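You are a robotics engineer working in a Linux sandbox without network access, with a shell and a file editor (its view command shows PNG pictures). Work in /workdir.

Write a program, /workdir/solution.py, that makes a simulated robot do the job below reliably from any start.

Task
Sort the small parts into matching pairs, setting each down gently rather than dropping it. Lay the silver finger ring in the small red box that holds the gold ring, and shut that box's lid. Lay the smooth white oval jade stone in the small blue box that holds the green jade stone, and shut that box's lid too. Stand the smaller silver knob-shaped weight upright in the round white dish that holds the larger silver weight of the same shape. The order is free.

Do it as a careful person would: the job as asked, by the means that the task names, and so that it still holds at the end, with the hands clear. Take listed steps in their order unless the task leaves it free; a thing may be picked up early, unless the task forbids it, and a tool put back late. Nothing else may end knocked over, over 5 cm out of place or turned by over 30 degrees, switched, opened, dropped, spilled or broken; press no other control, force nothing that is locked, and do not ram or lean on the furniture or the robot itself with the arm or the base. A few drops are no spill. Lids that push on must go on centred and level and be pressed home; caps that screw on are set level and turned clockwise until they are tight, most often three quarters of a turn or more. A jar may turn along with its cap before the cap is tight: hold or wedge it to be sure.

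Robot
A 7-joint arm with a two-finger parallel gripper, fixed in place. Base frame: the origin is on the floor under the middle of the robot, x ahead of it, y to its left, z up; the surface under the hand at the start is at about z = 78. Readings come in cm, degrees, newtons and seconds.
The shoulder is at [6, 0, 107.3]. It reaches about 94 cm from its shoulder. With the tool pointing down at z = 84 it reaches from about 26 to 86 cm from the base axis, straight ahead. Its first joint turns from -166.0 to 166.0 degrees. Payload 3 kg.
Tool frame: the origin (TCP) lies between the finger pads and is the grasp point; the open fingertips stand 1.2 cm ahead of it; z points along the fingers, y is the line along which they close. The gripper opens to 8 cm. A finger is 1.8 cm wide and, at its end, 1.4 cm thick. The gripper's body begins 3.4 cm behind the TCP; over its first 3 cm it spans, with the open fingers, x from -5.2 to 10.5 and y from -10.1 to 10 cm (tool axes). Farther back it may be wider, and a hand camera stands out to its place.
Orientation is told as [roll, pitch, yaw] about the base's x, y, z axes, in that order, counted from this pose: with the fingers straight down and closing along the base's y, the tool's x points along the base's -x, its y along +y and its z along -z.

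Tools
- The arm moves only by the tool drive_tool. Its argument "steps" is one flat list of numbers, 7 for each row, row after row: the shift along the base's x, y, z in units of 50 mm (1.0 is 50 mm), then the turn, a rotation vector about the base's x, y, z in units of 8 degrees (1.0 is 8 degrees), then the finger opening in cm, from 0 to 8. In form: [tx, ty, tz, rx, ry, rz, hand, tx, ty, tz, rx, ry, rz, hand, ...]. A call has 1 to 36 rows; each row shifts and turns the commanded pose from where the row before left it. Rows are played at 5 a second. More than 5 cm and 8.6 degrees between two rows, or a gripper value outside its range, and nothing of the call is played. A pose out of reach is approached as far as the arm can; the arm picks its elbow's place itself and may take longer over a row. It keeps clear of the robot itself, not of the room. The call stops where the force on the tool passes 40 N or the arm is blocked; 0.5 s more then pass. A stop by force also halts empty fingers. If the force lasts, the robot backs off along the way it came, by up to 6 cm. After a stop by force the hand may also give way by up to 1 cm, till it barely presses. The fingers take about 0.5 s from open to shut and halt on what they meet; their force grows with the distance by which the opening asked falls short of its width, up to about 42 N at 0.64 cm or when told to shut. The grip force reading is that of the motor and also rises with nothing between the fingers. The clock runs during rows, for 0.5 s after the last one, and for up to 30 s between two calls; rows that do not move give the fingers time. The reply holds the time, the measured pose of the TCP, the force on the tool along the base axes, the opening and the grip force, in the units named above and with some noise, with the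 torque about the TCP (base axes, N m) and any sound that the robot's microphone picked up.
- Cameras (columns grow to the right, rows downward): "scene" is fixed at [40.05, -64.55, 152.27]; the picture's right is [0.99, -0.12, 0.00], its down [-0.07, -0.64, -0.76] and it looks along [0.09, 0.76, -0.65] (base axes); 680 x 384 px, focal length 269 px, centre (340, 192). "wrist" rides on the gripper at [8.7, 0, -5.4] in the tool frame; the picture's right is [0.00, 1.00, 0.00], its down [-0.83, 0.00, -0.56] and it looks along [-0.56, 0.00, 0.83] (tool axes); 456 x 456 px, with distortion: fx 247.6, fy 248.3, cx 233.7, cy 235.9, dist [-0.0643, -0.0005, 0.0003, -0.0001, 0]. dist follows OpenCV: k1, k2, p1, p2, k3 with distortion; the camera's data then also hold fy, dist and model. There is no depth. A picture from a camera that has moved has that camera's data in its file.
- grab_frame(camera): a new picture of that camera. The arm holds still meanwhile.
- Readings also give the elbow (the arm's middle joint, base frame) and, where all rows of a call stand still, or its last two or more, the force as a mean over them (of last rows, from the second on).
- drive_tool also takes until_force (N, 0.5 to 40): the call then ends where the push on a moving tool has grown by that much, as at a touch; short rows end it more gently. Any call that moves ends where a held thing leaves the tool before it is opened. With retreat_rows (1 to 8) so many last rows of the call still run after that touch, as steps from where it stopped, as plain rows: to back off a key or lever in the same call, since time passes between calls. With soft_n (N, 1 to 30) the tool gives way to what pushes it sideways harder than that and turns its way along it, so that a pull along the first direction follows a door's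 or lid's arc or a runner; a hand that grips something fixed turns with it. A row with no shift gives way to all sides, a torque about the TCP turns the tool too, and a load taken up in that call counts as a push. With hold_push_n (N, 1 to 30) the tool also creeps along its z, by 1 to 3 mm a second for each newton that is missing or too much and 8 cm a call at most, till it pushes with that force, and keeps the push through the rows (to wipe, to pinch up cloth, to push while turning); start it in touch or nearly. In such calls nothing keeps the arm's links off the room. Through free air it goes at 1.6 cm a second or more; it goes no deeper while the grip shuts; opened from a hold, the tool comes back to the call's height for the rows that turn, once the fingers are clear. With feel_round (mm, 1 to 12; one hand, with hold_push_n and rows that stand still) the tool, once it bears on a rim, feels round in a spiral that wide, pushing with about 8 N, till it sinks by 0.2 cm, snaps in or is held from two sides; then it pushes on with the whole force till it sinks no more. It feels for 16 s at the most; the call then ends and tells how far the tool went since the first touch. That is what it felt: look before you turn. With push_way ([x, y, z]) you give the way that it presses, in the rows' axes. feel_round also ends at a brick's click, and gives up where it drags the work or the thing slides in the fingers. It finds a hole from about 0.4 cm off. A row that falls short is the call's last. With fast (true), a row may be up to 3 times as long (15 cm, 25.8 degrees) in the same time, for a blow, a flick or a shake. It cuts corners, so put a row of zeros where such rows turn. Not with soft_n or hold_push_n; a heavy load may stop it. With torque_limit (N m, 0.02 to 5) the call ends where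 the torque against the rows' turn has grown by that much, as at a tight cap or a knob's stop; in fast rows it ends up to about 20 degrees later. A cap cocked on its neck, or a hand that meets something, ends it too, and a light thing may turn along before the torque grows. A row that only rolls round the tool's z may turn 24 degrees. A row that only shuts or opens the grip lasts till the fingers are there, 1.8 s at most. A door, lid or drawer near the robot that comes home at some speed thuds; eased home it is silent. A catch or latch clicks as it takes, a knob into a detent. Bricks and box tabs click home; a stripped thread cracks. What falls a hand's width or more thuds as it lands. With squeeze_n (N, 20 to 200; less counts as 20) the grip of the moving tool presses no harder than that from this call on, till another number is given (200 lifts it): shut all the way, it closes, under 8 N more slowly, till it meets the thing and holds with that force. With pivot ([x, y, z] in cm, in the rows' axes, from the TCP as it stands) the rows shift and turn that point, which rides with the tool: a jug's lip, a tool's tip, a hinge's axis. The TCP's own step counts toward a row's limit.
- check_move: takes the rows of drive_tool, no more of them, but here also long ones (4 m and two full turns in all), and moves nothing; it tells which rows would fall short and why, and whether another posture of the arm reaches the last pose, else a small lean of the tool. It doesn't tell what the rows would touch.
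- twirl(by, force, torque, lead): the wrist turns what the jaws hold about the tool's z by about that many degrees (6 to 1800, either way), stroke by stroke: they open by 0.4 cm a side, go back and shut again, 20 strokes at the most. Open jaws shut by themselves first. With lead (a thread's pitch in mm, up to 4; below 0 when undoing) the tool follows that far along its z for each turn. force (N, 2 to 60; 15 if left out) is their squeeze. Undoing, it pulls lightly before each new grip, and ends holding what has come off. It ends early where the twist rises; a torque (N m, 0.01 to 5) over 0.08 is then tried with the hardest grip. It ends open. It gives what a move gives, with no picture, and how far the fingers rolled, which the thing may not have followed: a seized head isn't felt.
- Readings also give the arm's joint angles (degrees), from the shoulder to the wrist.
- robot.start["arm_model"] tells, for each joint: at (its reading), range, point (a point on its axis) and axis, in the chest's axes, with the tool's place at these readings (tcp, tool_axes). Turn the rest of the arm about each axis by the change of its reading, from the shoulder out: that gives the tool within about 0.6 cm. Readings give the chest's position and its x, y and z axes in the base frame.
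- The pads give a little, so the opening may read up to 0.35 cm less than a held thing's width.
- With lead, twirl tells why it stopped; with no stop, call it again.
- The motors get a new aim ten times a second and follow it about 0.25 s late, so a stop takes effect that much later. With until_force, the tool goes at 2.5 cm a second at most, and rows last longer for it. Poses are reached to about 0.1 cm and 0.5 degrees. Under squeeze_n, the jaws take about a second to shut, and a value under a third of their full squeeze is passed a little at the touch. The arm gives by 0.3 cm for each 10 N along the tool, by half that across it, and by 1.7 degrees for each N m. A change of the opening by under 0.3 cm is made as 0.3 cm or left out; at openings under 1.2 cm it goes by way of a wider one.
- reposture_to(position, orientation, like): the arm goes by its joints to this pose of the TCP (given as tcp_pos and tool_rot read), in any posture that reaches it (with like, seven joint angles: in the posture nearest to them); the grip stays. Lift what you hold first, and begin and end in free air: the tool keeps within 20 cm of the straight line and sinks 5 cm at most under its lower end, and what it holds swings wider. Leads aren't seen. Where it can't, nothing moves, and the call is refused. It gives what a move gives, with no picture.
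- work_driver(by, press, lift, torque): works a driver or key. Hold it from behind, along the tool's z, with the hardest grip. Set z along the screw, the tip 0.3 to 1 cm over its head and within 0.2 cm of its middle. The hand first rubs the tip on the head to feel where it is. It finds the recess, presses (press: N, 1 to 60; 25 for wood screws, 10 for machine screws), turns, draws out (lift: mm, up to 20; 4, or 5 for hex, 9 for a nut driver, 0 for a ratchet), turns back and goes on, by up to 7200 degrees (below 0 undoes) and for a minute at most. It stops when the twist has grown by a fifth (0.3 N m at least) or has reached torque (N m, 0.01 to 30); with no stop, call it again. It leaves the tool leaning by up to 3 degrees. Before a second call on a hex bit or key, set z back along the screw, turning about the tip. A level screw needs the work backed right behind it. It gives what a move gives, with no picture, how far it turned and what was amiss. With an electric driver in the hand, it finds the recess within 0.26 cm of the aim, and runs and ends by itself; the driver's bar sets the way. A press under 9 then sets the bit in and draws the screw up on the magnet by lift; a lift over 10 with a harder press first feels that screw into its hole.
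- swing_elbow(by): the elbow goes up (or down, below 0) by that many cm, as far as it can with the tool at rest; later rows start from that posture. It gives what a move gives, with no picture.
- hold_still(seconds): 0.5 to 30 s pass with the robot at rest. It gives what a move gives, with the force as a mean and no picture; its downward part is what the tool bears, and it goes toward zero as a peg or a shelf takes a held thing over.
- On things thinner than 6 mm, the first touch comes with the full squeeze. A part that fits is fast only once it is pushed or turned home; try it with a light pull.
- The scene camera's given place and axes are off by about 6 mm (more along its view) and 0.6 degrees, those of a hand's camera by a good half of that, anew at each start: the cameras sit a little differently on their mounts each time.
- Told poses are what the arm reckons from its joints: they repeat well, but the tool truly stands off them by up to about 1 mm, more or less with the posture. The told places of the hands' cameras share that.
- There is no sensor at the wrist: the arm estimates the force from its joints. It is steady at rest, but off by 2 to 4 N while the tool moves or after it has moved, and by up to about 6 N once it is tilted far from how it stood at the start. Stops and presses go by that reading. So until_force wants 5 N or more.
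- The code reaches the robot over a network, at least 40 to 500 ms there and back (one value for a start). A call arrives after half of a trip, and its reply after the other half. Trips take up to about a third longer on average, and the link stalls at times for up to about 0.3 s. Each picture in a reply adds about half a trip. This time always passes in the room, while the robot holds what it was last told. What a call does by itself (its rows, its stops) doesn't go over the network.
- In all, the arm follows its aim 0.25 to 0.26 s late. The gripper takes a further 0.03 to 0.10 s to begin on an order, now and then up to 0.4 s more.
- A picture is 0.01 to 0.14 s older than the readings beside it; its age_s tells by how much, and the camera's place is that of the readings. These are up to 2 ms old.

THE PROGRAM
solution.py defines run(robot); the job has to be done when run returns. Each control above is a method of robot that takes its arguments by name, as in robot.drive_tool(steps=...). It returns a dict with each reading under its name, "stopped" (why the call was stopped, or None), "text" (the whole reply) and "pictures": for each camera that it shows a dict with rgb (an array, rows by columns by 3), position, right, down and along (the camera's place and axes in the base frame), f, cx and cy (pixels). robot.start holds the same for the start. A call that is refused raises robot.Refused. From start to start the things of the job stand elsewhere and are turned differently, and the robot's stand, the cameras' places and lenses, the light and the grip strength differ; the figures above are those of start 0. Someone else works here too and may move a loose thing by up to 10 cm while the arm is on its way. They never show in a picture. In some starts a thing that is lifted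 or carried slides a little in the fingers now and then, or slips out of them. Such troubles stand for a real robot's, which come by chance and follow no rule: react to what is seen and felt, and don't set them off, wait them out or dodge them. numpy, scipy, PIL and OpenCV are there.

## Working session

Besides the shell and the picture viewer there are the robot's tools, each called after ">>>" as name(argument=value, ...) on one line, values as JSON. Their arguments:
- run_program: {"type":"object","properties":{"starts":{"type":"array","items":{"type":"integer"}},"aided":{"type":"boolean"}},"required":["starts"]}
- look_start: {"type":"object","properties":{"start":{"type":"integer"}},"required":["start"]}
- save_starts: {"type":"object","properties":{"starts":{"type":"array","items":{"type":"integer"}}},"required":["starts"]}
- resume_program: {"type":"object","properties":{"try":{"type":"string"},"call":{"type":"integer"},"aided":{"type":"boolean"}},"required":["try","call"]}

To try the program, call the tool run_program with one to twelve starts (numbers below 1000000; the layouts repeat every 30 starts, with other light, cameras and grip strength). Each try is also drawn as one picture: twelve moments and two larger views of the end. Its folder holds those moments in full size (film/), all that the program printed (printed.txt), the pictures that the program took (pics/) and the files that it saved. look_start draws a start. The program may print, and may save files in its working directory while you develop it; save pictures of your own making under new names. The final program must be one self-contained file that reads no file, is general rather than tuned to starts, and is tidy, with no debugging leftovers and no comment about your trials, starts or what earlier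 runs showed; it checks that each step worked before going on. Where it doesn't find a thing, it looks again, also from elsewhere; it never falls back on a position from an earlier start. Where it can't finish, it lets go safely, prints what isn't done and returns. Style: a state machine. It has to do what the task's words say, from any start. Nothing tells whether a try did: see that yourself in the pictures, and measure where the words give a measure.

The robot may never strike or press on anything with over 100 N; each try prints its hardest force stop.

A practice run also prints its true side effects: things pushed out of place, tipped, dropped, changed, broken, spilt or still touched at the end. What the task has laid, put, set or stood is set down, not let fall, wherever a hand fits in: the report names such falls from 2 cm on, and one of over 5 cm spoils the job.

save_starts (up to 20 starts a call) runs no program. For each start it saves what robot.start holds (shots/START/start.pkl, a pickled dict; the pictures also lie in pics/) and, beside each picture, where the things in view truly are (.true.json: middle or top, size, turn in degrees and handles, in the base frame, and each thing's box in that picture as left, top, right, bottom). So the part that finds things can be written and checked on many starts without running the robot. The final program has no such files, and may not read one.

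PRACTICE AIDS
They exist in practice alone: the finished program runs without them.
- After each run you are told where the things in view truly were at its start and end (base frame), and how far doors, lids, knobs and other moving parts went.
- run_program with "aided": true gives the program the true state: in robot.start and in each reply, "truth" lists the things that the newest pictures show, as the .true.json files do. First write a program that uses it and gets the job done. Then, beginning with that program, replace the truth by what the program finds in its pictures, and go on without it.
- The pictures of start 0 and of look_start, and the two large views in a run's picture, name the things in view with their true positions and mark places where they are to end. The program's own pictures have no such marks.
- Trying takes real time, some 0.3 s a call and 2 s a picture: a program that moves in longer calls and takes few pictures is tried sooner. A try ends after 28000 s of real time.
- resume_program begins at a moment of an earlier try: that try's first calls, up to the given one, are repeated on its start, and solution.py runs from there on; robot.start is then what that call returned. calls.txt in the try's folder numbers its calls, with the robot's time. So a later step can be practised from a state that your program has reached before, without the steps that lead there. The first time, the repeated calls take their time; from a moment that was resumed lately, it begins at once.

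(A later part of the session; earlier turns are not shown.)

View /workdir/dev/v1.png

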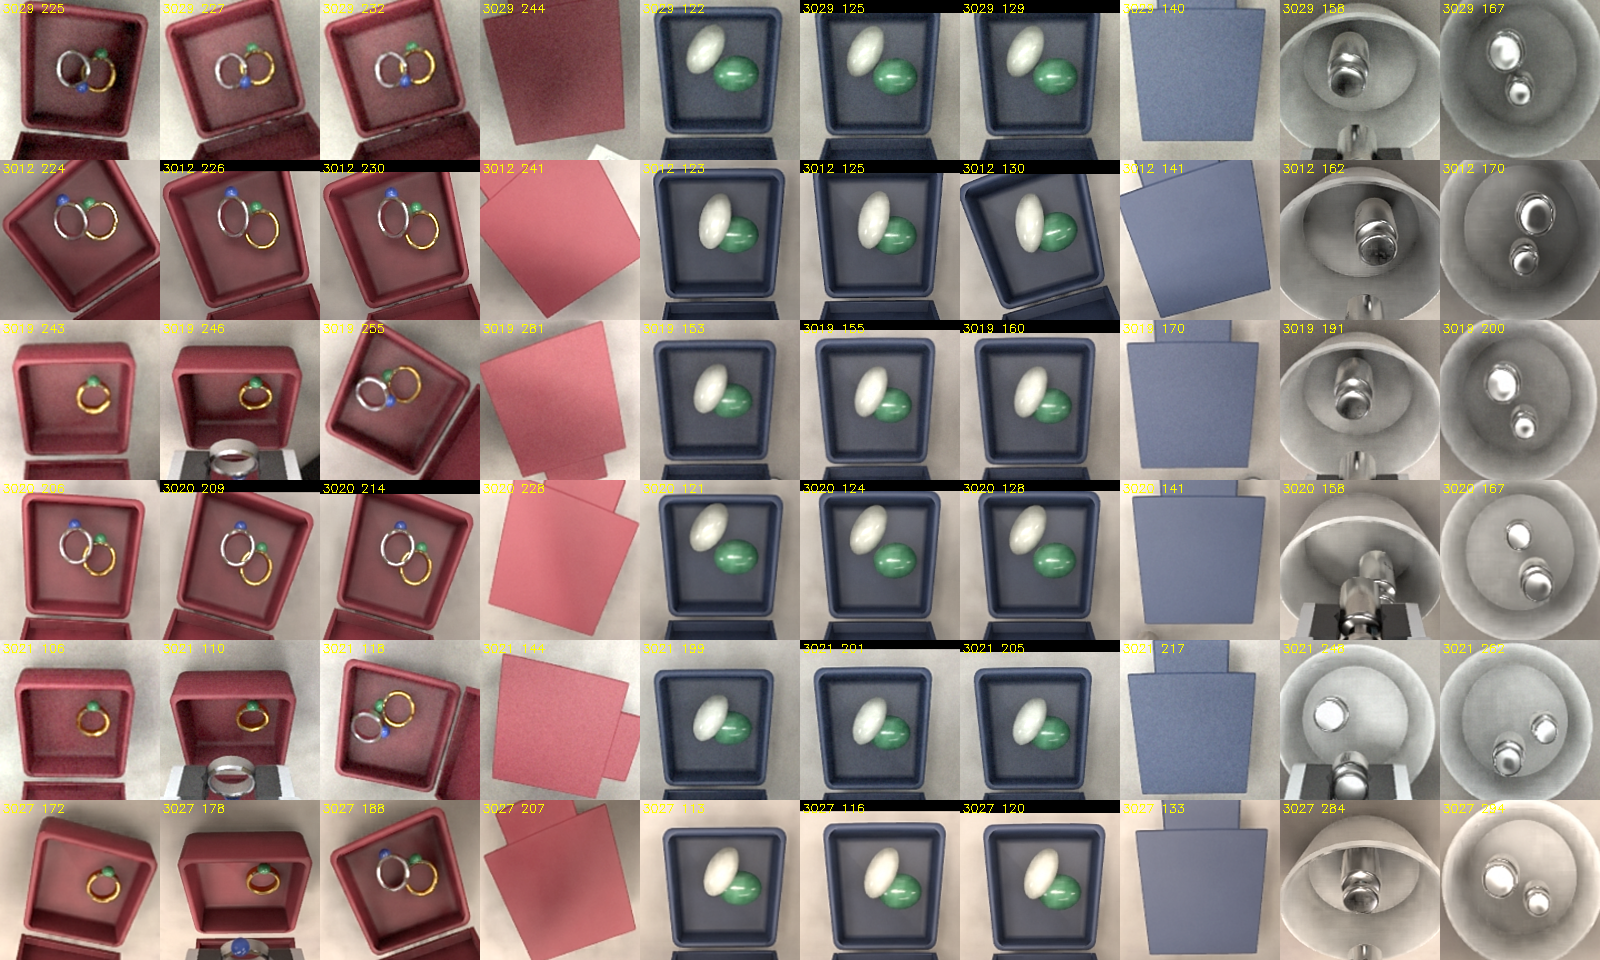

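>>> run_program(starts=[3000,3001,3002,3003,3004,3005], aided=false)

```text
start 3000: the program ran to its end; ended at 421 s after 182 calls; force stops 0; side effects: none; picture: runs/057_start3000/film.png
truly, at the start (base frame, cm): ring middle [35.4, 52.1, 78.4], turned -166.0 degrees; stone box middle [20.8, 65.8, 79.3], turned 60.0 degrees; red box lid middle [16.2, 68.5, 84.5], turned to 105.0 degrees (shut 0.0, open 105.0); jade stone middle [30.4, 81.3, 78.9], turned 148.0 degrees; stone box middle [47.0, 59.0, 79.3], turned 0.0 degrees; blue box lid middle [47.0, 64.3, 84.5], turned to 105.0 degrees (shut 0.0, open 105.0); test weight middle [57.8, 61.2, 79.6], turned -152.0 degrees; gel dish top [65.0, 59.0, 78.4], turned 0.0 degrees; focus knob middle [-9.8, 68.5, 97.7], turned to -0.8 degrees (shut -90.0, open 180.0); zoom knob middle [-4.9, 70.9, 111.9], turned to 0.0 degrees (shut 0.0, open 180.0); microscope lamp switch middle [-2.8, 64.4, 81.5], turned to -12.0 degrees (shut -12.0, open 12.0); microscope head middle [-11.1, 75.2, 112.2], slid to -0.0 (shut -0.6, open 1.2); gem microscope middle [-8.7, 80.5, 91.1], turned 0.0 degrees
truly, at the end (base frame, cm): stone box middle [20.9, 65.9, 79.3], turned 60.0 degrees; red box lid middle [21.3, 65.6, 81.4], turned to -0.0 degrees (shut 0.0, open 105.0); stone box middle [47.1, 59.2, 79.3], turned 0.0 degrees; blue box lid middle [47.1, 58.7, 81.4], turned to -0.0 degrees (shut 0.0, open 105.0); test weight middle [65.7, 59.9, 80.0], turned -119.0 degrees; gel dish top [65.0, 59.0, 78.4], turned 0.0 degrees; test weight middle [63.5, 59.0, 80.4], turned 0.0 degrees; desiccant dish middle [65.0, 59.0, 80.0], turned 0.0 degrees; diamond tester power button middle [63.0, 75.5, 80.1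], slid to -0.0 (shut 0.0, open 0.2); reference mirror middle [55.0, 75.0, 79.0], turned 0.0 degrees; diamond tester middle [68.1, 75.5, 79.0], turned 0.0 degrees; turquoise stone middle [48.0, 76.1, 78.8], turned 101.0 degrees; loupe middle [63.1, 82.3, 78.8], turned 12.0 degrees; ruby stone middle [41.4, 75.6, 79.0], turned 54.0 degrees; sapphire stone middle [47.5, 81.3, 78.9], turned -71.0 degrees; rubber stamp middle [82.5, 76.0, 81.9], turned -17.0 degrees
truly, parts that move: red box lid turns from 0 (shut) to 105 (open) degrees: 105 at the start, -0 to 105 on the way, -0 at the end; blue box lid turns from 0 (shut) to 105 (open) degrees: 105 at the start, -0 to 105 on the way, -0 at the end; focus knob turns from -90 (shut) to 180 (open) degrees: -0.8 at the start, -0.8 to -0.8 on the way, -0.8 at the end; zoom knob turns from 0 (shut) to 180 (open) degrees: 0 at the start, 0 to 0 on the way, 0 at the end; microscope lamp switch turns from -12 (shut) to 12 (open) degrees: -12 at the start, -12 to -12 on the way, -12 at the end; microscope head slides from -6 (shut) to 12 (open) mm: -0 at the start, -0 to -0 on the way, -0 at the end; cabinet plus button slides from 0 (shut) to 2 (open) mm: -0 at the start, -0 to -0 on the way, -0 at the end; cabinet minus button slides from 0 (shut) to 2 (open) mm: -0 at the start, -0 to -0 on the way, -0 at the end

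start 3001: the program ran to its end; ended at 486 s after 195 calls; force stops 0; side effects: none; picture: runs/057_start3001/film.png
truly, at the start (base frame, cm): ring middle [37.1, 44.2, 78.4], turned 150.0 degrees; stone box middle [2.0, 52.6, 79.3], turned -139.0 degrees; red box lid middle [5.5, 48.6, 84.5], turned to 105.0 degrees (shut 0.0, open 105.0); jade stone middle [20.4, 76.3, 78.9], turned 148.0 degrees; stone box middle [37.0, 54.0, 79.3], turned 0.0 degrees; blue box lid middle [37.0, 59.3, 84.5], turned to 105.0 degrees (shut 0.0, open 105.0); test weight middle [27.9, 42.5, 79.6], turned -53.0 degrees; gel dish top [55.0, 54.0, 78.4], turned 0.0 degrees; jade stone middle [36.0, 54.0, 78.9], turned 0.0 degrees; test weight middle [53.5, 54.0, 80.4], turned 0.0 degrees; desiccant dish middle [55.0, 54.0, 80.0], turned 0.0 degrees; ruby stone middle [31.4, 70.6, 79.0], turned 54.0 degrees; amethyst stone middle [26.5, 70.9, 79.1], turned 7.0 degrees; turquoise stone middle [38.0, 71.2, 78.8], turned 101.0 degrees; reference mirror middle [45.0, 70.0, 79.0], turned 0.0 degrees; sorting tray middle [29.0, 73.5, 78.6], turned 0.0 degrees
truly, at the end (base frame, cm): stone box middle [2.0, 52.6, 79.3], turned -139.0 degrees; red box lid middle [1.7, 53.0, 81.4], turned to -0.0 degrees (shut 0.0, open 105.0); stone box middle [37.0, 54.1, 79.3], turned 0.0 degrees; blue box lid middle [37.0, 53.6, 81.4], turned to -0.0 degrees (shut 0.0, open 105.0); test weight middle [56.1, 54.7, 80.0], turned -93.0 degrees; gel dish top [55.0, 54.0, 78.4], turned 0.0 degrees; test weight middle [53.5, 54.0, 80.4], turned 0.0 degrees; desiccant dish middle [55.0, 54.0, 80.0], turned 0.0 degrees; diamond tester power button middle [53.0, 70.5, 80.1],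 slid to -0.0 (shut 0.0, open 0.2); reference mirror middle [45.0, 70.0, 79.0], turned 0.0 degrees; diamond tester middle [58.1, 70.5, 79.0], turned 0.0 degrees; turquoise stone middle [38.0, 71.2, 78.8], turned 101.0 degrees; loupe middle [53.1, 77.3, 78.8], turned 12.0 degrees; ruby stone middle [31.4, 70.6, 79.0], turned 54.0 degrees; sapphire stone middle [37.5, 76.3, 78.9], turned -71.0 degrees; rubber stamp middle [72.5, 71.0, 81.9], turned -17.0 degrees
truly, parts that move: red box lid turns from 0 (shut) to 105 (open) degrees: 105 at the start, -0 to 105 on the way, -0 at the end; blue box lid turns from 0 (shut) to 105 (open) degrees: 105 at the start, -0 to 105 on the way, -0 at the end; zoom knob turns from 0 (shut) to 180 (open) degrees: 0 at the start, 0 to 0 on the way, 0 at the end; focus knob turns from -90 (shut) to 180 (open) degrees: -0.8 at the start, -0.8 to -0.8 on the way, -0.8 at the end; microscope lamp switch turns from -12 (shut) to 12 (open) degrees: -12 at the start, -12 to -12 on the way, -12 at the end; microscope head slides from -6 (shut) to 12 (open) mm: -0 at the start, -0 to -0 on the way, -0 at the end; cabinet plus button slides from 0 (shut) to 2 (open) mm: -0 at the start, -0 to -0 on the way, -0 at the end; diamond tester power button slides from 0 (shut) to 2 (open) mm: -0 at the start, -0 to -0 on the way, -0 at the end

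start 3002: the program ran to its end; ended at 470 s after 195 calls; force stops 0; side effects: none; picture: runs/057_start3002/film.png
truly, at the start (base frame, cm): ring middle [12.1, 36.6, 78.4], turned -103.0 degrees; stone box middle [29.1, 56.0, 79.3], turned 159.0 degrees; red box lid middle [27.2, 51.0, 84.5], turned to 105.0 degrees (shut 0.0, open 105.0); jade stone middle [25.4, 71.3, 78.9], turned 148.0 degrees; stone box middle [42.0, 49.0, 79.3], turned 0.0 degrees; blue box lid middle [42.0, 54.3, 84.5], turned to 105.0 degrees (shut 0.0, open 105.0); test weight middle [27.0, 43.0, 79.6], turned -90.0 degrees; gel dish top [60.0, 49.0, 78.4], turned 0.0 degrees; test weight middle [58.5, 49.0, 80.4], turned 0.0 degrees; jade stone middle [41.0, 49.0, 78.9], turned 0.0 degrees; desiccant dish middle [60.0, 49.0, 80.0], turned 0.0 degrees
truly, at the end (base frame, cm): stone box middle [29.0, 56.1, 79.3], turned 159.0 degrees; red box lid middle [29.2, 56.6, 81.4], turned to -0.0 degrees (shut 0.0, open 105.0); stone box middle [42.1, 49.1, 79.3], turned 0.0 degrees; blue box lid middle [42.1, 48.6, 81.4], turned to -0.0 degrees (shut 0.0, open 105.0); test weight middle [61.3, 48.9, 80.0], turned -157.0 degrees; gel dish top [60.0, 49.0, 78.4], turned 0.0 degrees; test weight middle [58.5, 49.0, 80.4], turned 0.0 degrees; desiccant dish middle [60.0, 49.0, 80.0], turned 0.0 degrees; diamond tester power button middle [58.0, 65.5, 80.1], slid to -0.0 (shut 0.0, open 0.2); reference mirror middle [50.0, 65.0, 79.0], turned 0.0 degrees; diamond tester middle [63.1, 65.5, 79.0], turned 0.0 degrees; turquoise stone middle [43.0, 66.1, 78.8], turned 101.0 degrees; loupe middle [58.1, 72.3, 78.8], turned 12.0 degrees; ruby stone middle [36.4,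 65.6, 79.0], turned 54.0 degrees; sapphire stone middle [42.5, 71.3, 78.9], turned -71.0 degrees; rubber stamp middle [77.5, 66.0, 81.9], turned -17.0 degrees
truly, parts that move: red box lid turns from 0 (shut) to 105 (open) degrees: 105 at the start, -0 to 105 on the way, -0 at the end; blue box lid turns from 0 (shut) to 105 (open) degrees: 105 at the start, -0 to 105 on the way, -0 at the end; microscope lamp switch turns from -12 (shut) to 12 (open) degrees: -12 at the start, -12 to -12 on the way, -12 at the end; focus knob turns from -90 (shut) to 180 (open) degrees: -0.8 at the start, -0.8 to -0.8 on the way, -0.8 at the end; cabinet plus button slides from 0 (shut) to 2 (open) mm: -0 at the start, -0 to -0 on the way, -0 at the end; cabinet minus button slides from 0 (shut) to 2 (open) mm: -0 at the start, -0 to -0 on the way, -0 at the end; diamond tester power button slides from 0 (shut) to 2 (open) mm: -0 at the start, -0 to -0 on the way, -0 at the end; tare button slides from 0 (shut) to 2 (open) mm: -0 at the start, -0 to -0 on the way, -0 at the end

start 3003: the program ran to its end; ended at 513 s after 195 calls; force stops 0; side effects: none; picture: runs/057_start3003/film.png
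truly, at the start (base frame, cm): ring middle [60.8, -13.7, 78.4], turned -149.0 degrees; stone box middle [46.4, -3.4, 79.3], turned 4.0 degrees; red box lid middle [46.0, 1.9, 84.5], turned to 105.0 degrees (shut 0.0, open 105.0); jade stone middle [76.3, -25.4, 78.9], turned 58.0 degrees; stone box middle [54.0, -42.0, 79.3], turned -90.0 degrees; blue box lid middle [59.3, -42.0, 84.5], turned to 105.0 degrees (shut 0.0, open 105.0); test weight middle [57.1, -34.5, 79.6], turned 158.0 degrees; gel dish top [54.0, -60.0, 78.4], turned -90.0 degrees; jade stone middle [54.0, -41.0, 78.9], turned -90.0 degrees; test weight middle [54.0, -58.5, 80.4], turned -90.0 degrees
truly, at the end (base frame, cm): stone box middle [46.5, -3.4, 79.3], turned 4.0 degrees; red box lid middle [46.5, -3.9, 81.4], turned to -0.0 degrees (shut 0.0, open 105.0); stone box middle [54.0, -42.1, 79.3], turned -90.0 degrees; blue box lid middle [53.5, -42.1, 81.4], turned to -0.0 degrees (shut 0.0, open 105.0); test weight middle [53.7, -61.2, 80.0], turned -167.0 degrees; gel dish top [54.0, -60.0, 78.4], turned -90.0 degrees; test weight middle [54.0, -58.5, 80.4], turned -90.0 degrees; desiccant dish middle [54.0, -60.0, 80.0], turned -90.0 degrees; diamond tester power button middle [70.5, -58.0, 80.1], slid to -0.0 (shut 0.0, open 0.2); reference mirror middle [70.0, -50.0, 79.0], turned -90.0 degrees; diamond tester middle [70.5, -63.1, 79.0], turned -90.0 degrees; turquoise stone middle [71.1, -43.0, 78.8], turned 11.0 degrees; loupe middle [77.3, -58.1, 78.8], turned -78.0 degrees; ruby stone middle [70.6, -36.4, 79.0], turned -36.0 degrees; sapphire stone middle [76.3, -42.5, 78.9], turned -161.0 degrees; quartz stone middle [75.7, -37.4, 79.0], turned 152.0 degrees
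truly, parts that move: red box lid turns from 0 (shut) to 105 (open) degrees: 105 at the start, -0 to 105 on the way, -0 at the end; blue box lid turns from 0 (shut) to 105 (open) degrees: 105 at the start, -0 to 105 on the way, -0 at the end; zoom knob turns from 0 (shut) to 180 (open) degrees: 0 at the start, 0 to 0 on the way, 0 at the end; focus knob turns from -90 (shut) to 180 (open) degrees: -0.8 at the start, -0.8 to -0.8 on the way, -0.8 at the end; microscope head slides from -6 (shut) to 12 (open) mm: -0 at the start, -0 to -0 on the way, -0 at the end; microscope lamp switch turns from -12 (shut) to 12 (open) degrees: -12 at the start, -12 to -12 on the way, -12 at the end; cabinet plus button slides from 0 (shut) to 2 (open) mm: -0 at the start, -0 to -0 on the way, -0 at the end; cabinet minus button slides from 0 (shut) to 2 (open) mm: -0 at the start, -0 to -0 on the way, -0 at the end

start 3004: the program ran to its end; ended at 634 s after 269 calls; force stops 0; side effects: none; picture: runs/057_start3004/film.png
truly, at the start (base frame, cm): ring middle [49.3, 53.3, 78.4], turned -63.0 degrees; stone box middle [8.6, 50.8, 79.3], turned -27.0 degrees; red box lid middle [11.1, 55.5, 84.5], turned to 105.0 degrees (shut 0.0, open 105.0); jade stone middle [25.4, 81.3, 78.9], turned 148.0 degrees; stone box middle [42.0, 59.0, 79.3], turned 0.0 degrees; blue box lid middle [42.0, 64.3, 84.5], turned to 105.0 degrees (shut 0.0, open 105.0); test weight middle [33.2, 67.5, 79.6], turned 154.0 degrees; gel dish top [60.0, 59.0, 78.4], turned 0.0 degrees
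truly, at the end (base frame, cm): stone box middle [8.6, 50.9, 79.3], turned -28.0 degrees; red box lid middle [8.4, 50.4, 81.4], turned to -0.0 degrees (shut 0.0, open 105.0); stone box middle [42.2, 58.8, 79.3], turned 0.0 degrees; blue box lid middle [42.3, 58.3, 81.4], turned to -0.0 degrees (shut 0.0, open 105.0); gel dish top [60.0, 59.0, 78.4], turned 0.0 degrees; microscope lamp switch middle [-7.8, 64.4, 81.5], turned to -12.0 degrees (shut -12.0, open 12.0); test ticket middle [17.0, 78.5, 78.0], turned 3.0 degrees; amethyst stone middle [31.5, 76.0, 79.1], turned 7.0 degrees; ruby stone middle [36.5, 75.7, 79.0], turned 54.0 degrees; citrine stone middle [30.7, 80.8, 79.0], turned -165.0 degrees; gem microscope middle [-13.7, 80.5, 91.1], turned 0.0 degrees; sorting tray middle [34.1, 78.6, 78.6], turned 0.0 degrees; quartz stone middle [37.4, 80.8, 79.0], turned -118.0 degrees; turquoise stone middle [43.1, 76.2, 78.8], turned 101.0 degrees; paper cup middle [0.7, 93.8, 81.5], turned 0.0 degrees; sapphire stone middle [42.6, 81.4, 78.9], turned -71.0 degrees
truly, parts that move: red box lid turns from 0 (shut) to 105 (open) degrees: 105 at the start, -0 to 105 on the way, -0 at the end; blue box lid turns from 0 (shut) to 105 (open) degrees: 105 at the start, -0 to 105 on the way, -0 at the end; microscope lamp switch turns from -12 (shut) to 12 (open) degrees: -12 at the start, -12 to -12 on the way, -12 at the end; focus knob turns from -90 (shut) to 180 (open) degrees: -0.8 at the start, -0.8 to -0.8 on the way, -0.8 at the end; cabinet plus button slides from 0 (shut) to 2 (open) mm: -0 at the start, -0 to -0 on the way, -0 at the end; cabinet minus button slides from 0 (shut) to 2 (open) mm: -0 at the start, -0 to -0 on the way, -0 at the end; cabinet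 drying button slides from 0 (shut) to 2 (open) mm: -0 at the start, -0 to -0 on the way, -0 at the end; diamond tester power button slides from 0 (shut) to 2 (open) mm: -0 at the start, -0 to -0 on the way, -0 at the end
place: stopped in row 11: the held thing left the tool; the commanded pose is now the measured one
pick: stopped in row 6: the held thing left the tool; the commanded pose is now the measured one

start 3005: the program ran to its end; ended at 605 s after 218 calls; force stops 0; side effects: none; picture: runs/057_start3005/film.png
truly, at the start (base frame, cm): stone box middle [16.3, 56.8, 79.3], turned 157.0 degrees; red box lid middle [14.2, 51.9, 84.5], turned to 105.0 degrees (shut 0.0, open 105.0); jade stone middle [25.4, 76.3, 78.9], turned 148.0 degrees; stone box middle [42.0, 54.0, 79.3], turned 0.0 degrees; blue box lid middle [42.0, 59.3, 84.5], turned to 105.0 degrees (shut 0.0, open 105.0); test weight middle [68.2, 55.5, 79.6], turned -40.0 degrees; gel dish top [60.0, 54.0, 78.4], turned 0.0 degrees; jade stone middle [41.0, 54.0, 78.9], turned 0.0 degrees; test weight middle [58.5, 54.0, 80.4], turned 0.0 degrees; desiccant dish middle [60.0, 54.0, 80.0], turned 0.0 degrees
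truly, at the end (base frame, cm): stone box middle [16.3, 56.8, 79.3], turned 157.0 degrees; red box lid middle [16.5, 57.3, 81.4], turned to -0.0 degrees (shut 0.0, open 105.0); stone box middle [42.3, 54.0, 79.3], turned 1.0 degrees; blue box lid middle [42.3, 53.5, 81.4], turned to -0.0 degrees (shut 0.0, open 105.0); test weight middle [61.0, 53.7, 80.0], turned -95.0 degrees; gel dish top [60.0, 54.0, 78.4], turned 0.0 degrees; test weight middle [58.5, 54.0, 80.4], turned 0.0 degrees; desiccant dish middle [60.0, 54.0, 80.0], turned 0.0 degrees; diamond tester power button middle [58.0, 70.5, 80.1], slid to -0.0 (shut 0.0, open 0.2); reference mirror middle [50.0, 70.0, 79.0], turned 0.0 degrees; diamond tester middle [63.1, 70.5, 79.0], turned 0.0 degrees; turquoise stone middle [43.0, 71.2, 78.8], turned 101.0 degrees; loupe middle [58.1, 77.3, 78.8], turned 12.0 degrees; ruby stone middle [36.4, 70.6, 79.0], turned 54.0 degrees; sapphire stone middle [42.5, 76.3, 78.9], turned -71.0 degrees; rubber stamp middle [77.5, 71.0, 81.9], turned -17.0 degrees
truly, parts that move: red box lid turns from 0 (shut) to 105 (open) degrees: 105 at the start, -0 to 105 on the way, -0 at the end; blue box lid turns from 0 (shut) to 105 (open) degrees: 105 at the start, -0 to 105 on the way, -0 at the end; zoom knob turns from 0 (shut) to 180 (open) degrees: 0 at the start, 0 to 0 on the way, 0 at the end; focus knob turns from -90 (shut) to 180 (open) degrees: -0.8 at the start, -0.8 to -0.8 on the way, -0.8 at the end; microscope head slides from -6 (shut) to 12 (open) mm: -0 at the start, -0 to -0 on the way, -0 at the end; microscope lamp switch turns from -12 (shut) to 12 (open) degrees: -12 at the start, -12 to -12 on the way, -12 at the end; cabinet plus button slides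 from 0 (shut) to 2 (open) mm: -0 at the start, -0 to -0 on the way, -0 at the end; cabinet minus button slides from 0 (shut) to 2 (open) mm: -0 at the start, -0 to -0 on the way, -0 at the end
```

```bash
cd /workdir && python dev/chk.py 057 3000:20.8,65.8,47,59,65,59 3001:2,52.6,37,54,55,54 3002:29.1,56,42,49,60,49 3003:46.4,-3.4,54,-42,54,-60 3004:8.6,50.8,42,59,60,59 3005:16.3,56.8,42,54,60,54; for d in runs/057_*; do echo "$d"; cut -c1-160 $d/printed.txt; done
```

```text
runs/057_start3000
runs/057_start3001
runs/057_start3002
runs/057_start3003
runs/057_start3004
place: stopped in row 11: the held thing left the tool; the commanded pose is now the measured one
pick: stopped in row 6: the held thing left the tool; the commanded pose is now the measured one
runs/057_start3005
```

View /workdir/dev/v1.png

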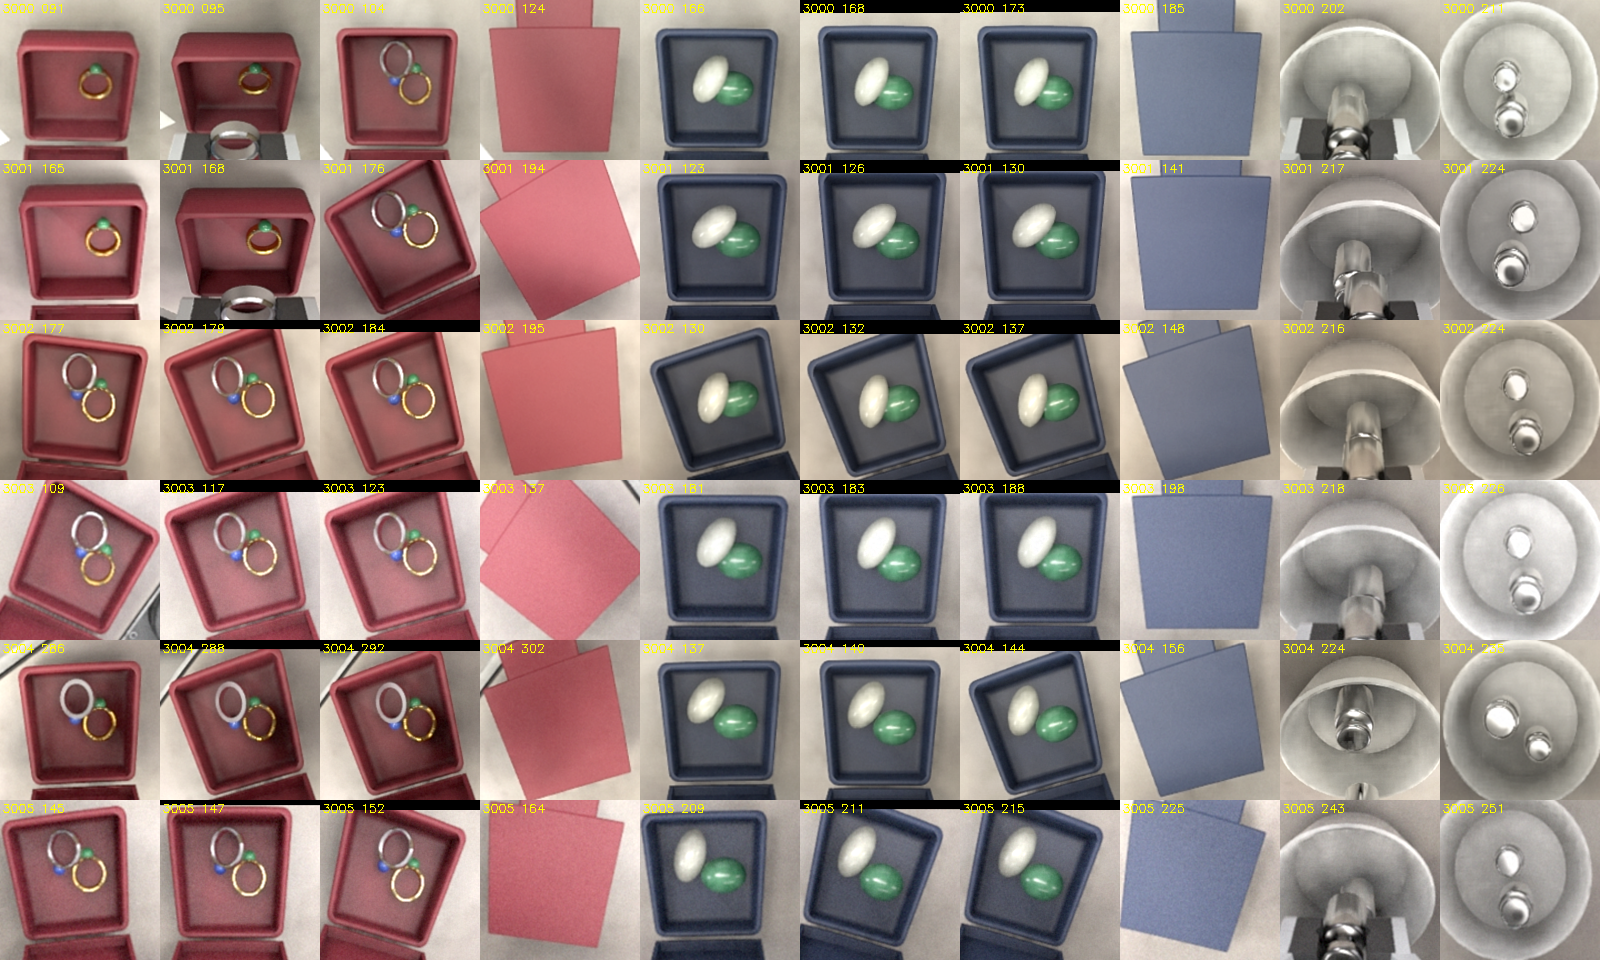

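>>> run_program(starts=[3006,3007,3008,3009,3010,3011], aided=false)

```text
start 3006: the program ran to its end; ended at 542 s after 195 calls; force stops 0; side effects: none; picture: runs/058_start3006/film.png
truly, at the start (base frame, cm): ring middle [23.4, 43.2, 78.4], turned 33.0 degrees; stone box middle [22.2, 50.9, 79.3], turned -69.0 degrees; red box lid middle [27.1, 52.8, 84.5], turned to 105.0 degrees (shut 0.0, open 105.0); jade stone middle [30.4, 71.3, 78.9], turned 148.0 degrees; stone box middle [47.0, 49.0, 79.3], turned 0.0 degrees; blue box lid middle [47.0, 54.3, 84.5], turned to 105.0 degrees (shut 0.0, open 105.0); test weight middle [60.9, 60.8, 79.6], turned -73.0 degrees; gel dish top [65.0, 49.0, 78.4], turned 0.0 degrees; zoom knob middle [-4.9, 60.9, 111.9], turned to 0.0 degrees (shut 0.0, open 180.0); focus knob middle [-9.8, 58.5, 97.7], turned to -0.8 degrees (shut -90.0, open 180.0); microscope head middle [-11.1, 65.2, 112.2], slid to -0.0 (shut -0.6, open 1.2); microscope lamp switch middle [-2.8, 54.4, 81.5], turned to -12.0 degrees (shut -12.0, open 12.0); ring middle [21.6, 51.9, 78.8], turned -69.0 degrees; gem microscope middle [-8.7, 70.5, 91.1], turned 0.0 degrees
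truly, at the end (base frame, cm): stone box middle [22.0, 50.9, 79.3], turned -69.0 degrees; red box lid middle [21.6, 50.7, 81.4], turned to -0.0 degrees (shut 0.0, open 105.0); stone box middle [47.5, 48.9, 79.3], turned 1.0 degrees; blue box lid middle [47.5, 48.4, 81.4], turned to -0.0 degrees (shut 0.0, open 105.0); test weight middle [66.0, 49.1, 80.0], turned -73.0 degrees; gel dish top [65.0, 49.0, 78.4], turned 0.0 degrees; test weight middle [63.5, 49.0, 80.4], turned 0.0 degrees; desiccant dish middle [65.0, 49.0, 80.0], turned 0.0 degrees; diamond tester middle [68.2, 65.7, 79.0], turned 0.0 degrees; rubber stamp middle [82.5, 66.0, 81.9], turned -17.0 degrees; reference mirror middle [55.0, 65.0, 79.0], turned 0.0 degrees; loupe middle [63.1, 72.3, 78.8], turned 12.0 degrees; turquoise stone middle [48.0, 66.2, 78.8], turned 101.0 degrees; ink pad middle [95.0, 66.8, 78.8], turned -90.0 degrees; jade bangle middle [67.5, 78.0, 78.6], turned 0.0 degrees; sapphire stone middle [47.5, 71.3, 78.9], turned -71.0 degrees
truly, parts that move: red box lid turns from 0 (shut) to 105 (open) degrees: 105 at the start, -0 to 105 on the way, -0 at the end; blue box lid turns from 0 (shut) to 105 (open) degrees: 105 at the start, -0 to 105 on the way, -0 at the end; zoom knob turns from 0 (shut) to 180 (open) degrees: 0 at the start, 0 to 0 on the way, 0 at the end; focus knob turns from -90 (shut) to 180 (open) degrees: -0.8 at the start, -0.8 to -0.8 on the way, -0.8 at the end; microscope head slides from -6 (shut) to 12 (open) mm: -0 at the start, -0 to -0 on the way, -0 at the end; microscope lamp switch turns from -12 (shut) to 12 (open) degrees: -12 at the start, -12 to -12 on the way, -12 at the end; cabinet minus button slides from 0 (shut) to 2 (open) mm: -0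 at the start, -0 to -0 on the way, -0 at the end; cabinet plus button slides from 0 (shut) to 2 (open) mm: -0 at the start, -0 to -0 on the way, -0 at the end

start 3007: the program ran to its end; ended at 525 s after 204 calls; force stops 0; side effects: none; picture: runs/058_start3007/film.png
truly, at the start (base frame, cm): ring middle [17.8, 50.0, 78.4], turned 95.0 degrees; stone box middle [13.9, 62.3, 79.3], turned 8.0 degrees; red box lid middle [13.1, 67.6, 84.5], turned to 105.0 degrees (shut 0.0, open 105.0); jade stone middle [25.4, 76.3, 78.9], turned 148.0 degrees; stone box middle [42.0, 54.0, 79.3], turned 0.0 degrees; blue box lid middle [42.0, 59.3, 84.5], turned to 105.0 degrees (shut 0.0, open 105.0); test weight middle [55.8, 43.8, 79.6], turned -153.0 degrees; gel dish top [60.0, 54.0, 78.4], turned 0.0 degrees; jade stone middle [41.0, 54.0, 78.9], turned 0.0 degrees; ring middle [12.7, 61.9, 78.8], turned 8.0 degrees; amethyst stone middle [31.5, 70.9, 79.1], turned 7.0 degrees; ruby stone middle [36.4, 70.6, 79.0], turned 54.0 degrees; sorting tray middle [34.0, 73.5, 78.6], turned 0.0 degrees; turquoise stone middle [43.0, 71.2, 78.8], turned 101.0 degrees; test weight middle [58.5, 54.0, 80.4], turned 0.0 degrees; citrine stone middle [30.7, 75.8, 79.0], turned -165.0 degrees
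truly, at the end (base frame, cm): stone box middle [13.9, 62.4, 79.3], turned 9.0 degrees; red box lid middle [13.9, 61.9, 81.4], turned to -0.0 degrees (shut 0.0, open 105.0); stone box middle [42.2, 54.2, 79.3], turned 0.0 degrees; blue box lid middle [42.2, 53.7, 81.4], turned to -0.0 degrees (shut 0.0, open 105.0); test weight middle [61.1, 53.7, 80.0], turned -79.0 degrees; gel dish top [60.0, 54.0, 78.4], turned 0.0 degrees; test weight middle [58.5, 54.0, 80.4], turned 0.0 degrees; desiccant dish middle [60.0, 54.0, 80.0], turned 0.0 degrees; diamond tester power button middle [58.0, 70.5, 80.1], slid to -0.0 (shut 0.0, open 0.2); reference mirror middle [50.0, 70.0, 79.0], turned 0.0 degrees; diamond tester middle [63.1, 70.5, 79.0], turned 0.0 degrees; turquoise stone middle [43.0, 71.2, 78.8], turned 101.0 degrees; loupe middle [58.1, 77.3, 78.8], turned 12.0 degrees; ruby stone middle [36.4, 70.6, 79.0], turned 54.0 degrees; sapphire stone middle [42.5, 76.3, 78.9], turned -71.0 degrees; rubber stamp middle [77.5, 71.0, 81.9], turned -17.0 degrees
truly, parts that move: red box lid turns from 0 (shut) to 105 (open) degrees: 105 at the start, -0 to 105 on the way, -0 at the end; blue box lid turns from 0 (shut) to 105 (open) degrees: 105 at the start, -0 to 105 on the way, -0 at the end; microscope lamp switch turns from -12 (shut) to 12 (open) degrees: -12 at the start, -12 to -12 on the way, -12 at the end; focus knob turns from -90 (shut) to 180 (open) degrees: -0.8 at the start, -0.8 to -0.8 on the way, -0.8 at the end; microscope head slides from -6 (shut) to 12 (open) mm: -0 at the start, -0 to -0 on the way, -0 at the end; cabinet plus button slides from 0 (shut) to 2 (open) mm: -0 at the start, -0 to -0 on the way, -0 at the end; cabinet minus button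 slides from 0 (shut) to 2 (open) mm: -0 at the start, -0 to -0 on the way, -0 at the end; cabinet drying button slides from 0 (shut) to 2 (open) mm: -0 at the start, -0 to -0 on the way, -0 at the end

start 3008: the program ran to its end; ended at 498 s after 195 calls; force stops 0; side effects: none; picture: runs/058_start3008/film.png
truly, at the start (base frame, cm): stone box middle [12.8, 48.9, 79.3], turned 124.0 degrees; red box lid middle [8.4, 45.9, 84.5], turned to 105.0 degrees (shut 0.0, open 105.0); stone box middle [42.0, 59.0, 79.3], turned 0.0 degrees; blue box lid middle [42.0, 64.3, 84.5], turned to 105.0 degrees (shut 0.0, open 105.0); test weight middle [34.8, 59.4, 79.6], turned -72.0 degrees; gel dish top [60.0, 59.0, 78.4], turned 0.0 degrees; jade stone middle [41.0, 59.0, 78.9], turned 0.0 degrees; test weight middle [58.5, 59.0, 80.4], turned 0.0 degrees; desiccant dish middle [60.0, 59.0, 80.0], turned 0.0 degrees
truly, at the end (base frame, cm): stone box middle [12.8, 49.0, 79.3], turned 123.0 degrees; red box lid middle [13.2, 49.3, 81.4], turned to -0.0 degrees (shut 0.0, open 105.0); stone box middle [42.1, 59.1, 79.3], turned 0.0 degrees; blue box lid middle [42.1, 58.6, 81.4], turned to -0.0 degrees (shut 0.0, open 105.0); test weight middle [61.0, 58.8, 80.0], turned -127.0 degrees; gel dish top [60.0, 59.0, 78.4], turned 0.0 degrees; test weight middle [58.5, 59.0, 80.4], turned 0.0 degrees; desiccant dish middle [60.0, 59.0, 80.0], turned 0.0 degrees; diamond tester middle [63.1, 75.5, 79.0], turned 0.0 degrees; reference mirror middle [50.0, 75.0, 79.0], turned 0.0 degrees; rubber stamp middle [77.5, 76.0, 81.9], turned -17.0 degrees; loupe middle [58.1, 82.3, 78.8], turned 12.0 degrees; jade bangle middle [62.5, 88.0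, 78.6], turned 0.0 degrees; ink pad middle [90.0, 76.8, 78.8], turned -90.0 degrees; jade bangle middle [53.0, 90.2, 78.6], turned 0.0 degrees; sorting tray middle [34.0, 78.5, 78.6], turned 0.0 degrees
truly, parts that move: red box lid turns from 0 (shut) to 105 (open) degrees: 105 at the start, -0 to 105 on the way, -0 at the end; blue box lid turns from 0 (shut) to 105 (open) degrees: 105 at the start, -0 to 105 on the way, -0 at the end; zoom knob turns from 0 (shut) to 180 (open) degrees: 0 at the start, 0 to 0 on the way, 0 at the end; focus knob turns from -90 (shut) to 180 (open) degrees: -0.8 at the start, -0.8 to -0.8 on the way, -0.8 at the end; microscope lamp switch turns from -12 (shut) to 12 (open) degrees: -12 at the start, -12 to -12 on the way, -12 at the end; microscope head slides from -6 (shut) to 12 (open) mm: -0 at the start, -0 to -0 on the way, -0 at the end; cabinet plus button slides from 0 (shut) to 2 (open) mm: -0 at the start, -0 to -0 on the way, -0 at the end; cabinet minus button slides from 0 (shut) to 2 (open) mm: -0 at the start, -0 to -0 on the way, -0 at the end

start 3009: the program ran to its end; ended at 484 s after 200 calls; force stops 0; side effects: none; picture: runs/058_start3009/film.png
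truly, at the start (base frame, cm): ring middle [38.6, 54.8, 78.4], turned 57.0 degrees; stone box middle [20.3, 55.7, 79.3], turned -179.0 degrees; red box lid middle [20.4, 50.4, 84.5], turned to 105.0 degrees (shut 0.0, open 105.0); jade stone middle [30.4, 76.3, 78.9], turned 148.0 degrees; stone box middle [47.0, 54.0, 79.3], turned 0.0 degrees; blue box lid middle [47.0, 59.3, 84.5], turned to 105.0 degrees (shut 0.0, open 105.0); test weight middle [60.1, 62.5, 79.6], turned 157.0 degrees; gel dish top [65.0, 54.0, 78.4], turned 0.0 degrees; zoom knob middle [-4.9, 65.9, 111.9], turned to 0.0 degrees (shut 0.0, open 180.0); focus knob middle [-9.8, 63.5, 97.7], turned to -0.8 degrees (shut -90.0, open 180.0); microscope head middle [-11.1, 70.2, 112.2], slid to -0.0 (shut -0.6, open 1.2); microscope lamp switch middle [-2.8, 59.4, 81.5], turned to -12.0 degrees (shut -12.0, open 12.0); gem microscope middle [-8.7, 75.5, 91.1], turned 0.0 degrees; ring middle [21.5, 55.9, 78.8], turned -179.0 degrees
truly, at the end (base frame, cm): stone box middle [20.3, 55.7, 79.3], turned -179.0 degrees; red box lid middle [20.2, 56.2, 81.4], turned to -0.0 degrees (shut 0.0, open 105.0); stone box middle [47.1, 54.1, 79.3], turned 0.0 degrees; blue box lid middle [47.1, 53.6, 81.4], turned to -0.0 degrees (shut 0.0, open 105.0); test weight middle [66.3, 53.6, 80.0], turned 131.0 degrees; gel dish top [65.0, 54.0, 78.4], turned 0.0 degrees; test weight middle [63.5, 54.0, 80.4], turned 0.0 degrees; desiccant dish middle [65.0, 54.0, 80.0], turned 0.0 degrees; diamond tester power button middle [63.0, 70.5, 80.1], slid to -0.0 (shut 0.0, open 0.2); reference mirror middle [55.0, 70.0, 79.0], turned 0.0 degrees; diamond tester middle [68.1, 70.5, 79.0], turned 0.0 degrees;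 turquoise stone middle [48.0, 71.2, 78.8], turned 101.0 degrees; loupe middle [63.1, 77.3, 78.8], turned 12.0 degrees; ruby stone middle [41.4, 70.6, 79.0], turned 54.0 degrees; sapphire stone middle [47.5, 76.3, 78.9], turned -71.0 degrees; quartz stone middle [42.4, 75.7, 79.0], turned -118.0 degrees
truly, parts that move: red box lid turns from 0 (shut) to 105 (open) degrees: 105 at the start, -0 to 105 on the way, -0 at the end; blue box lid turns from 0 (shut) to 105 (open) degrees: 105 at the start, -0 to 105 on the way, -0 at the end; zoom knob turns from 0 (shut) to 180 (open) degrees: 0 at the start, 0 to 0 on the way, 0 at the end; focus knob turns from -90 (shut) to 180 (open) degrees: -0.8 at the start, -0.8 to -0.8 on the way, -0.8 at the end; microscope head slides from -6 (shut) to 12 (open) mm: -0 at the start, -0 to -0 on the way, -0 at the end; microscope lamp switch turns from -12 (shut) to 12 (open) degrees: -12 at the start, -12 to -12 on the way, -12 at the end; cabinet plus button slides from 0 (shut) to 2 (open) mm: -0 at the start, -0 to -0 on the way, -0 at the end; cabinet minus button slides from 0 (shut) to 2 (open) mm: -0 at the start, -0 to -0 on the way, -0 at the end

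start 3010: the program ran to its end; ended at 605 s after 230 calls; force stops 0; side effects: none; picture: runs/058_start3010/film.png
truly, at the start (base frame, cm): ring middle [51.9, 56.6, 78.4], turned 4.0 degrees; stone box middle [15.4, 56.9, 79.3], turned 107.0 degrees; red box lid middle [10.3, 55.4, 84.5], turned to 105.0 degrees (shut 0.0, open 105.0); jade stone middle [25.4, 76.3, 78.9], turned 148.0 degrees; stone box middle [42.0, 54.0, 79.3], turned 0.0 degrees; blue box lid middle [42.0, 59.3, 84.5], turned to 105.0 degrees (shut 0.0, open 105.0); test weight middle [28.7, 46.0, 79.6], turned 99.0 degrees; gel dish top [60.0, 54.0, 78.4], turned 0.0 degrees; ring middle [16.0, 55.8, 78.8], turned 107.0 degrees; jade stone middle [41.0, 54.0, 78.9], turned 0.0 degrees; amethyst stone middle [31.5, 70.9, 79.1], turned 7.0 degrees; microscope lamp switch middle [-7.8, 59.4, 81.5], turned to -12.0 degrees (shut -12.0, open 12.0); test ticket middle [17.0, 73.5, 78.0], turned 3.0 degrees; ruby stone middle [36.4, 70.6, 79.0], turned 54.0 degrees; focus knob middle [-14.8, 63.5, 97.7], turned to -0.8 degrees (shut -90.0, open 180.0); sorting tray middle [34.0, 73.5, 78.6], turned 0.0 degrees
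truly, at the end (base frame, cm): stone box middle [15.4, 57.0, 79.3], turned 107.0 degrees; red box lid middle [15.9, 57.2, 81.4], turned to -0.0 degrees (shut 0.0, open 105.0); blue box lid middle [42.1, 53.7, 81.4], turned to -0.0 degrees (shut 0.0, open 105.0); test weight middle [61.1, 53.5, 80.0], turned 45.0 degrees; gel dish top [60.0, 54.0, 78.4], turned 0.0 degrees; microscope lamp switch middle [-7.8, 59.4, 81.5], turned to -12.0 degrees (shut -12.0, open 12.0); focus knob middle [-14.8, 63.5, 97.7], turned to -0.8 degrees (shut -90.0, open 180.0); test ticket middle [17.0, 73.5, 78.0], turned 3.0 degrees; gem microscope middle [-13.7, 75.5, 91.1], turned 0.0 degrees; amethyst stone middle [31.5, 70.9, 79.1], turned 7.0 degrees; citrine stone middle [30.7, 75.8, 79.0], turned -165.0 degrees; sorting tray middle [34.0, 73.5, 78.6], turned 0.0 degrees; ruby stone middle [36.4, 70.6, 79.0], turned 54.0 degrees; quartz stone middle [37.4, 75.7, 79.0], turned -118.0 degrees; turquoise stone middle [43.0, 71.2, 78.8], turned 101.0 degrees; sapphire stone middle [42.5, 76.3, 78.9], turned -71.0 degrees
truly, parts that move: red box lid turns from 0 (shut) to 105 (open) degrees: 105 at the start, -0 to 105 on the way, -0 at the end; blue box lid turns from 0 (shut) to 105 (open) degrees: 105 at the start, -0 to 105 on the way, -0 at the end; microscope lamp switch turns from -12 (shut) to 12 (open) degrees: -12 at the start, -12 to -12 on the way, -12 at the end; focus knob turns from -90 (shut) to 180 (open) degrees: -0.8 at the start, -0.8 to -0.8 on the way, -0.8 at the end; microscope head slides from -6 (shut) to 12 (open) mm: -0 at the start, -0 to -0 on the way, -0 at the end; cabinet plus button slides from 0 (shut) to 2 (open) mm: -0 at the start, -0 to -0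 on the way, -0 at the end; cabinet minus button slides from 0 (shut) to 2 (open) mm: -0 at the start, -0 to -0 on the way, -0 at the end; cabinet drying button slides from 0 (shut) to 2 (open) mm: -0 at the start, -0 to -0 on the way, -0 at the end
pick: the jaws did not close on the silver ring alone

start 3011: the program ran to its end; ended at 1414 s after 549 calls; force stops 0; side effects: weight tipped; weight on the floor; weight was dropped, not set down; picture: runs/058_start3011/film.png
truly, at the start (base frame, cm): ring middle [26.2, 42.1, 78.4], turned -134.0 degrees; stone box middle [32.6, 60.4, 79.3], turned 66.0 degrees; red box lid middle [27.7, 62.5, 84.5], turned to 105.0 degrees (shut 0.0, open 105.0); jade stone middle [25.4, 76.3, 78.9], turned 148.0 degrees; stone box middle [42.0, 54.0, 79.3], turned 0.0 degrees; blue box lid middle [42.0, 59.3, 84.5], turned to 105.0 degrees (shut 0.0, open 105.0); test weight middle [68.9, 46.1, 79.6], turned -152.0 degrees; gel dish top [60.0, 54.0, 78.4], turned 0.0 degrees; zoom knob middle [-9.9, 65.9, 111.9], turned to 0.0 degrees (shut 0.0, open 180.0); ring middle [32.3, 59.2, 78.8], turned 66.0 degrees; focus knob middle [-14.8, 63.5, 97.7], turned to -0.8 degrees (shut -90.0, open 180.0); microscope lamp switch middle [-7.8, 59.4, 81.5], turned to -12.0 degrees (shut -12.0, open 12.0); jade stone middle [41.0, 54.0, 78.9], turned 0.0 degrees
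truly, at the end (base frame, cm): stone box middle [32.6, 60.4, 79.3], turned 66.0 degrees; red box lid middle [33.0, 60.2, 81.4], turned to -0.0 degrees (shut 0.0, open 105.0); stone box middle [42.1, 54.2, 79.3], turned 0.0 degrees; blue box lid middle [42.1, 53.7, 81.4], turned to -0.0 degrees (shut 0.0, open 105.0); gel dish top [60.0, 54.0, 78.4], turned 0.0 degrees; test weight middle [58.5, 54.0, 80.4], turned 0.0 degrees; desiccant dish middle [60.0, 54.0, 80.0], turned 0.0 degrees; diamond tester power button middle [58.0, 70.5, 80.1], slid to -0.0 (shut 0.0, open 0.2); diamond tester middle [63.1, 70.5, 79.0], turned 0.0 degrees; reference mirror middle [50.0, 70.0, 79.0], turned 0.0 degrees; rubber stamp middle [77.5, 71.0, 81.9], turned -17.0 degrees; turquoise stone middle [43.0, 71.2, 78.8], turned 101.0 degrees; loupe middle [58.1, 77.3, 78.8], turned 12.0 degrees; ruby stone middle [36.4, 70.6, 79.0], turned 54.0 degrees; sapphire stone middle [42.5, 76.3, 78.9], turned -71.0 degrees; ink pad middle [90.0, 71.8, 78.8], turned -90.0 degrees
truly, parts that move: red box lid turns from 0 (shut) to 105 (open) degrees: 105 at the start, -0 to 105 on the way, -0 at the end; blue box lid turns from 0 (shut) to 105 (open) degrees: 105 at the start, -0 to 105 on the way, -0 at the end; zoom knob turns from 0 (shut) to 180 (open) degrees: 0 at the start, 0 to 0 on the way, 0 at the end; focus knob turns from -90 (shut) to 180 (open) degrees: -0.8 at the start, -0.8 to -0.8 on the way, -0.8 at the end; microscope lamp switch turns from -12 (shut) to 12 (open) degrees: -12 at the start, -12 to -12 on the way, -12 at the end; microscope head slides from -6 (shut) to 12 (open) mm: -0 at the start, -0 to -0 on the way, -0 at the end; cabinet plus button slides from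 0 (shut) to 2 (open) mm: -0 at the start, -0 to -0 on the way, -0 at the end; cabinet minus button slides from 0 (shut) to 2 (open) mm: -0 at the start, -0 to -0 on the way, -0 at the end
pick: stopped in row 5: the held thing left the tool; the commanded pose is now the measured one
verify: the small weight is not in the white dish
seek: the small weight is not to be seen
seek: the small weight is not to be seen
seek: the small weight is not to be seen
seek: the small weight is not to be seen
seek: the small weight is not to be seen
seek: the small weight is not to be seen
seek: the small weight is not to be seen
seek: the small weight is not to be seen
seek: the small weight is not to be seen
seek: the small weight is not to be seen
seek: the small weight is not to be seen
seek: the small weight is not to be seen
Not done: the small weight is not in the white dish.
```

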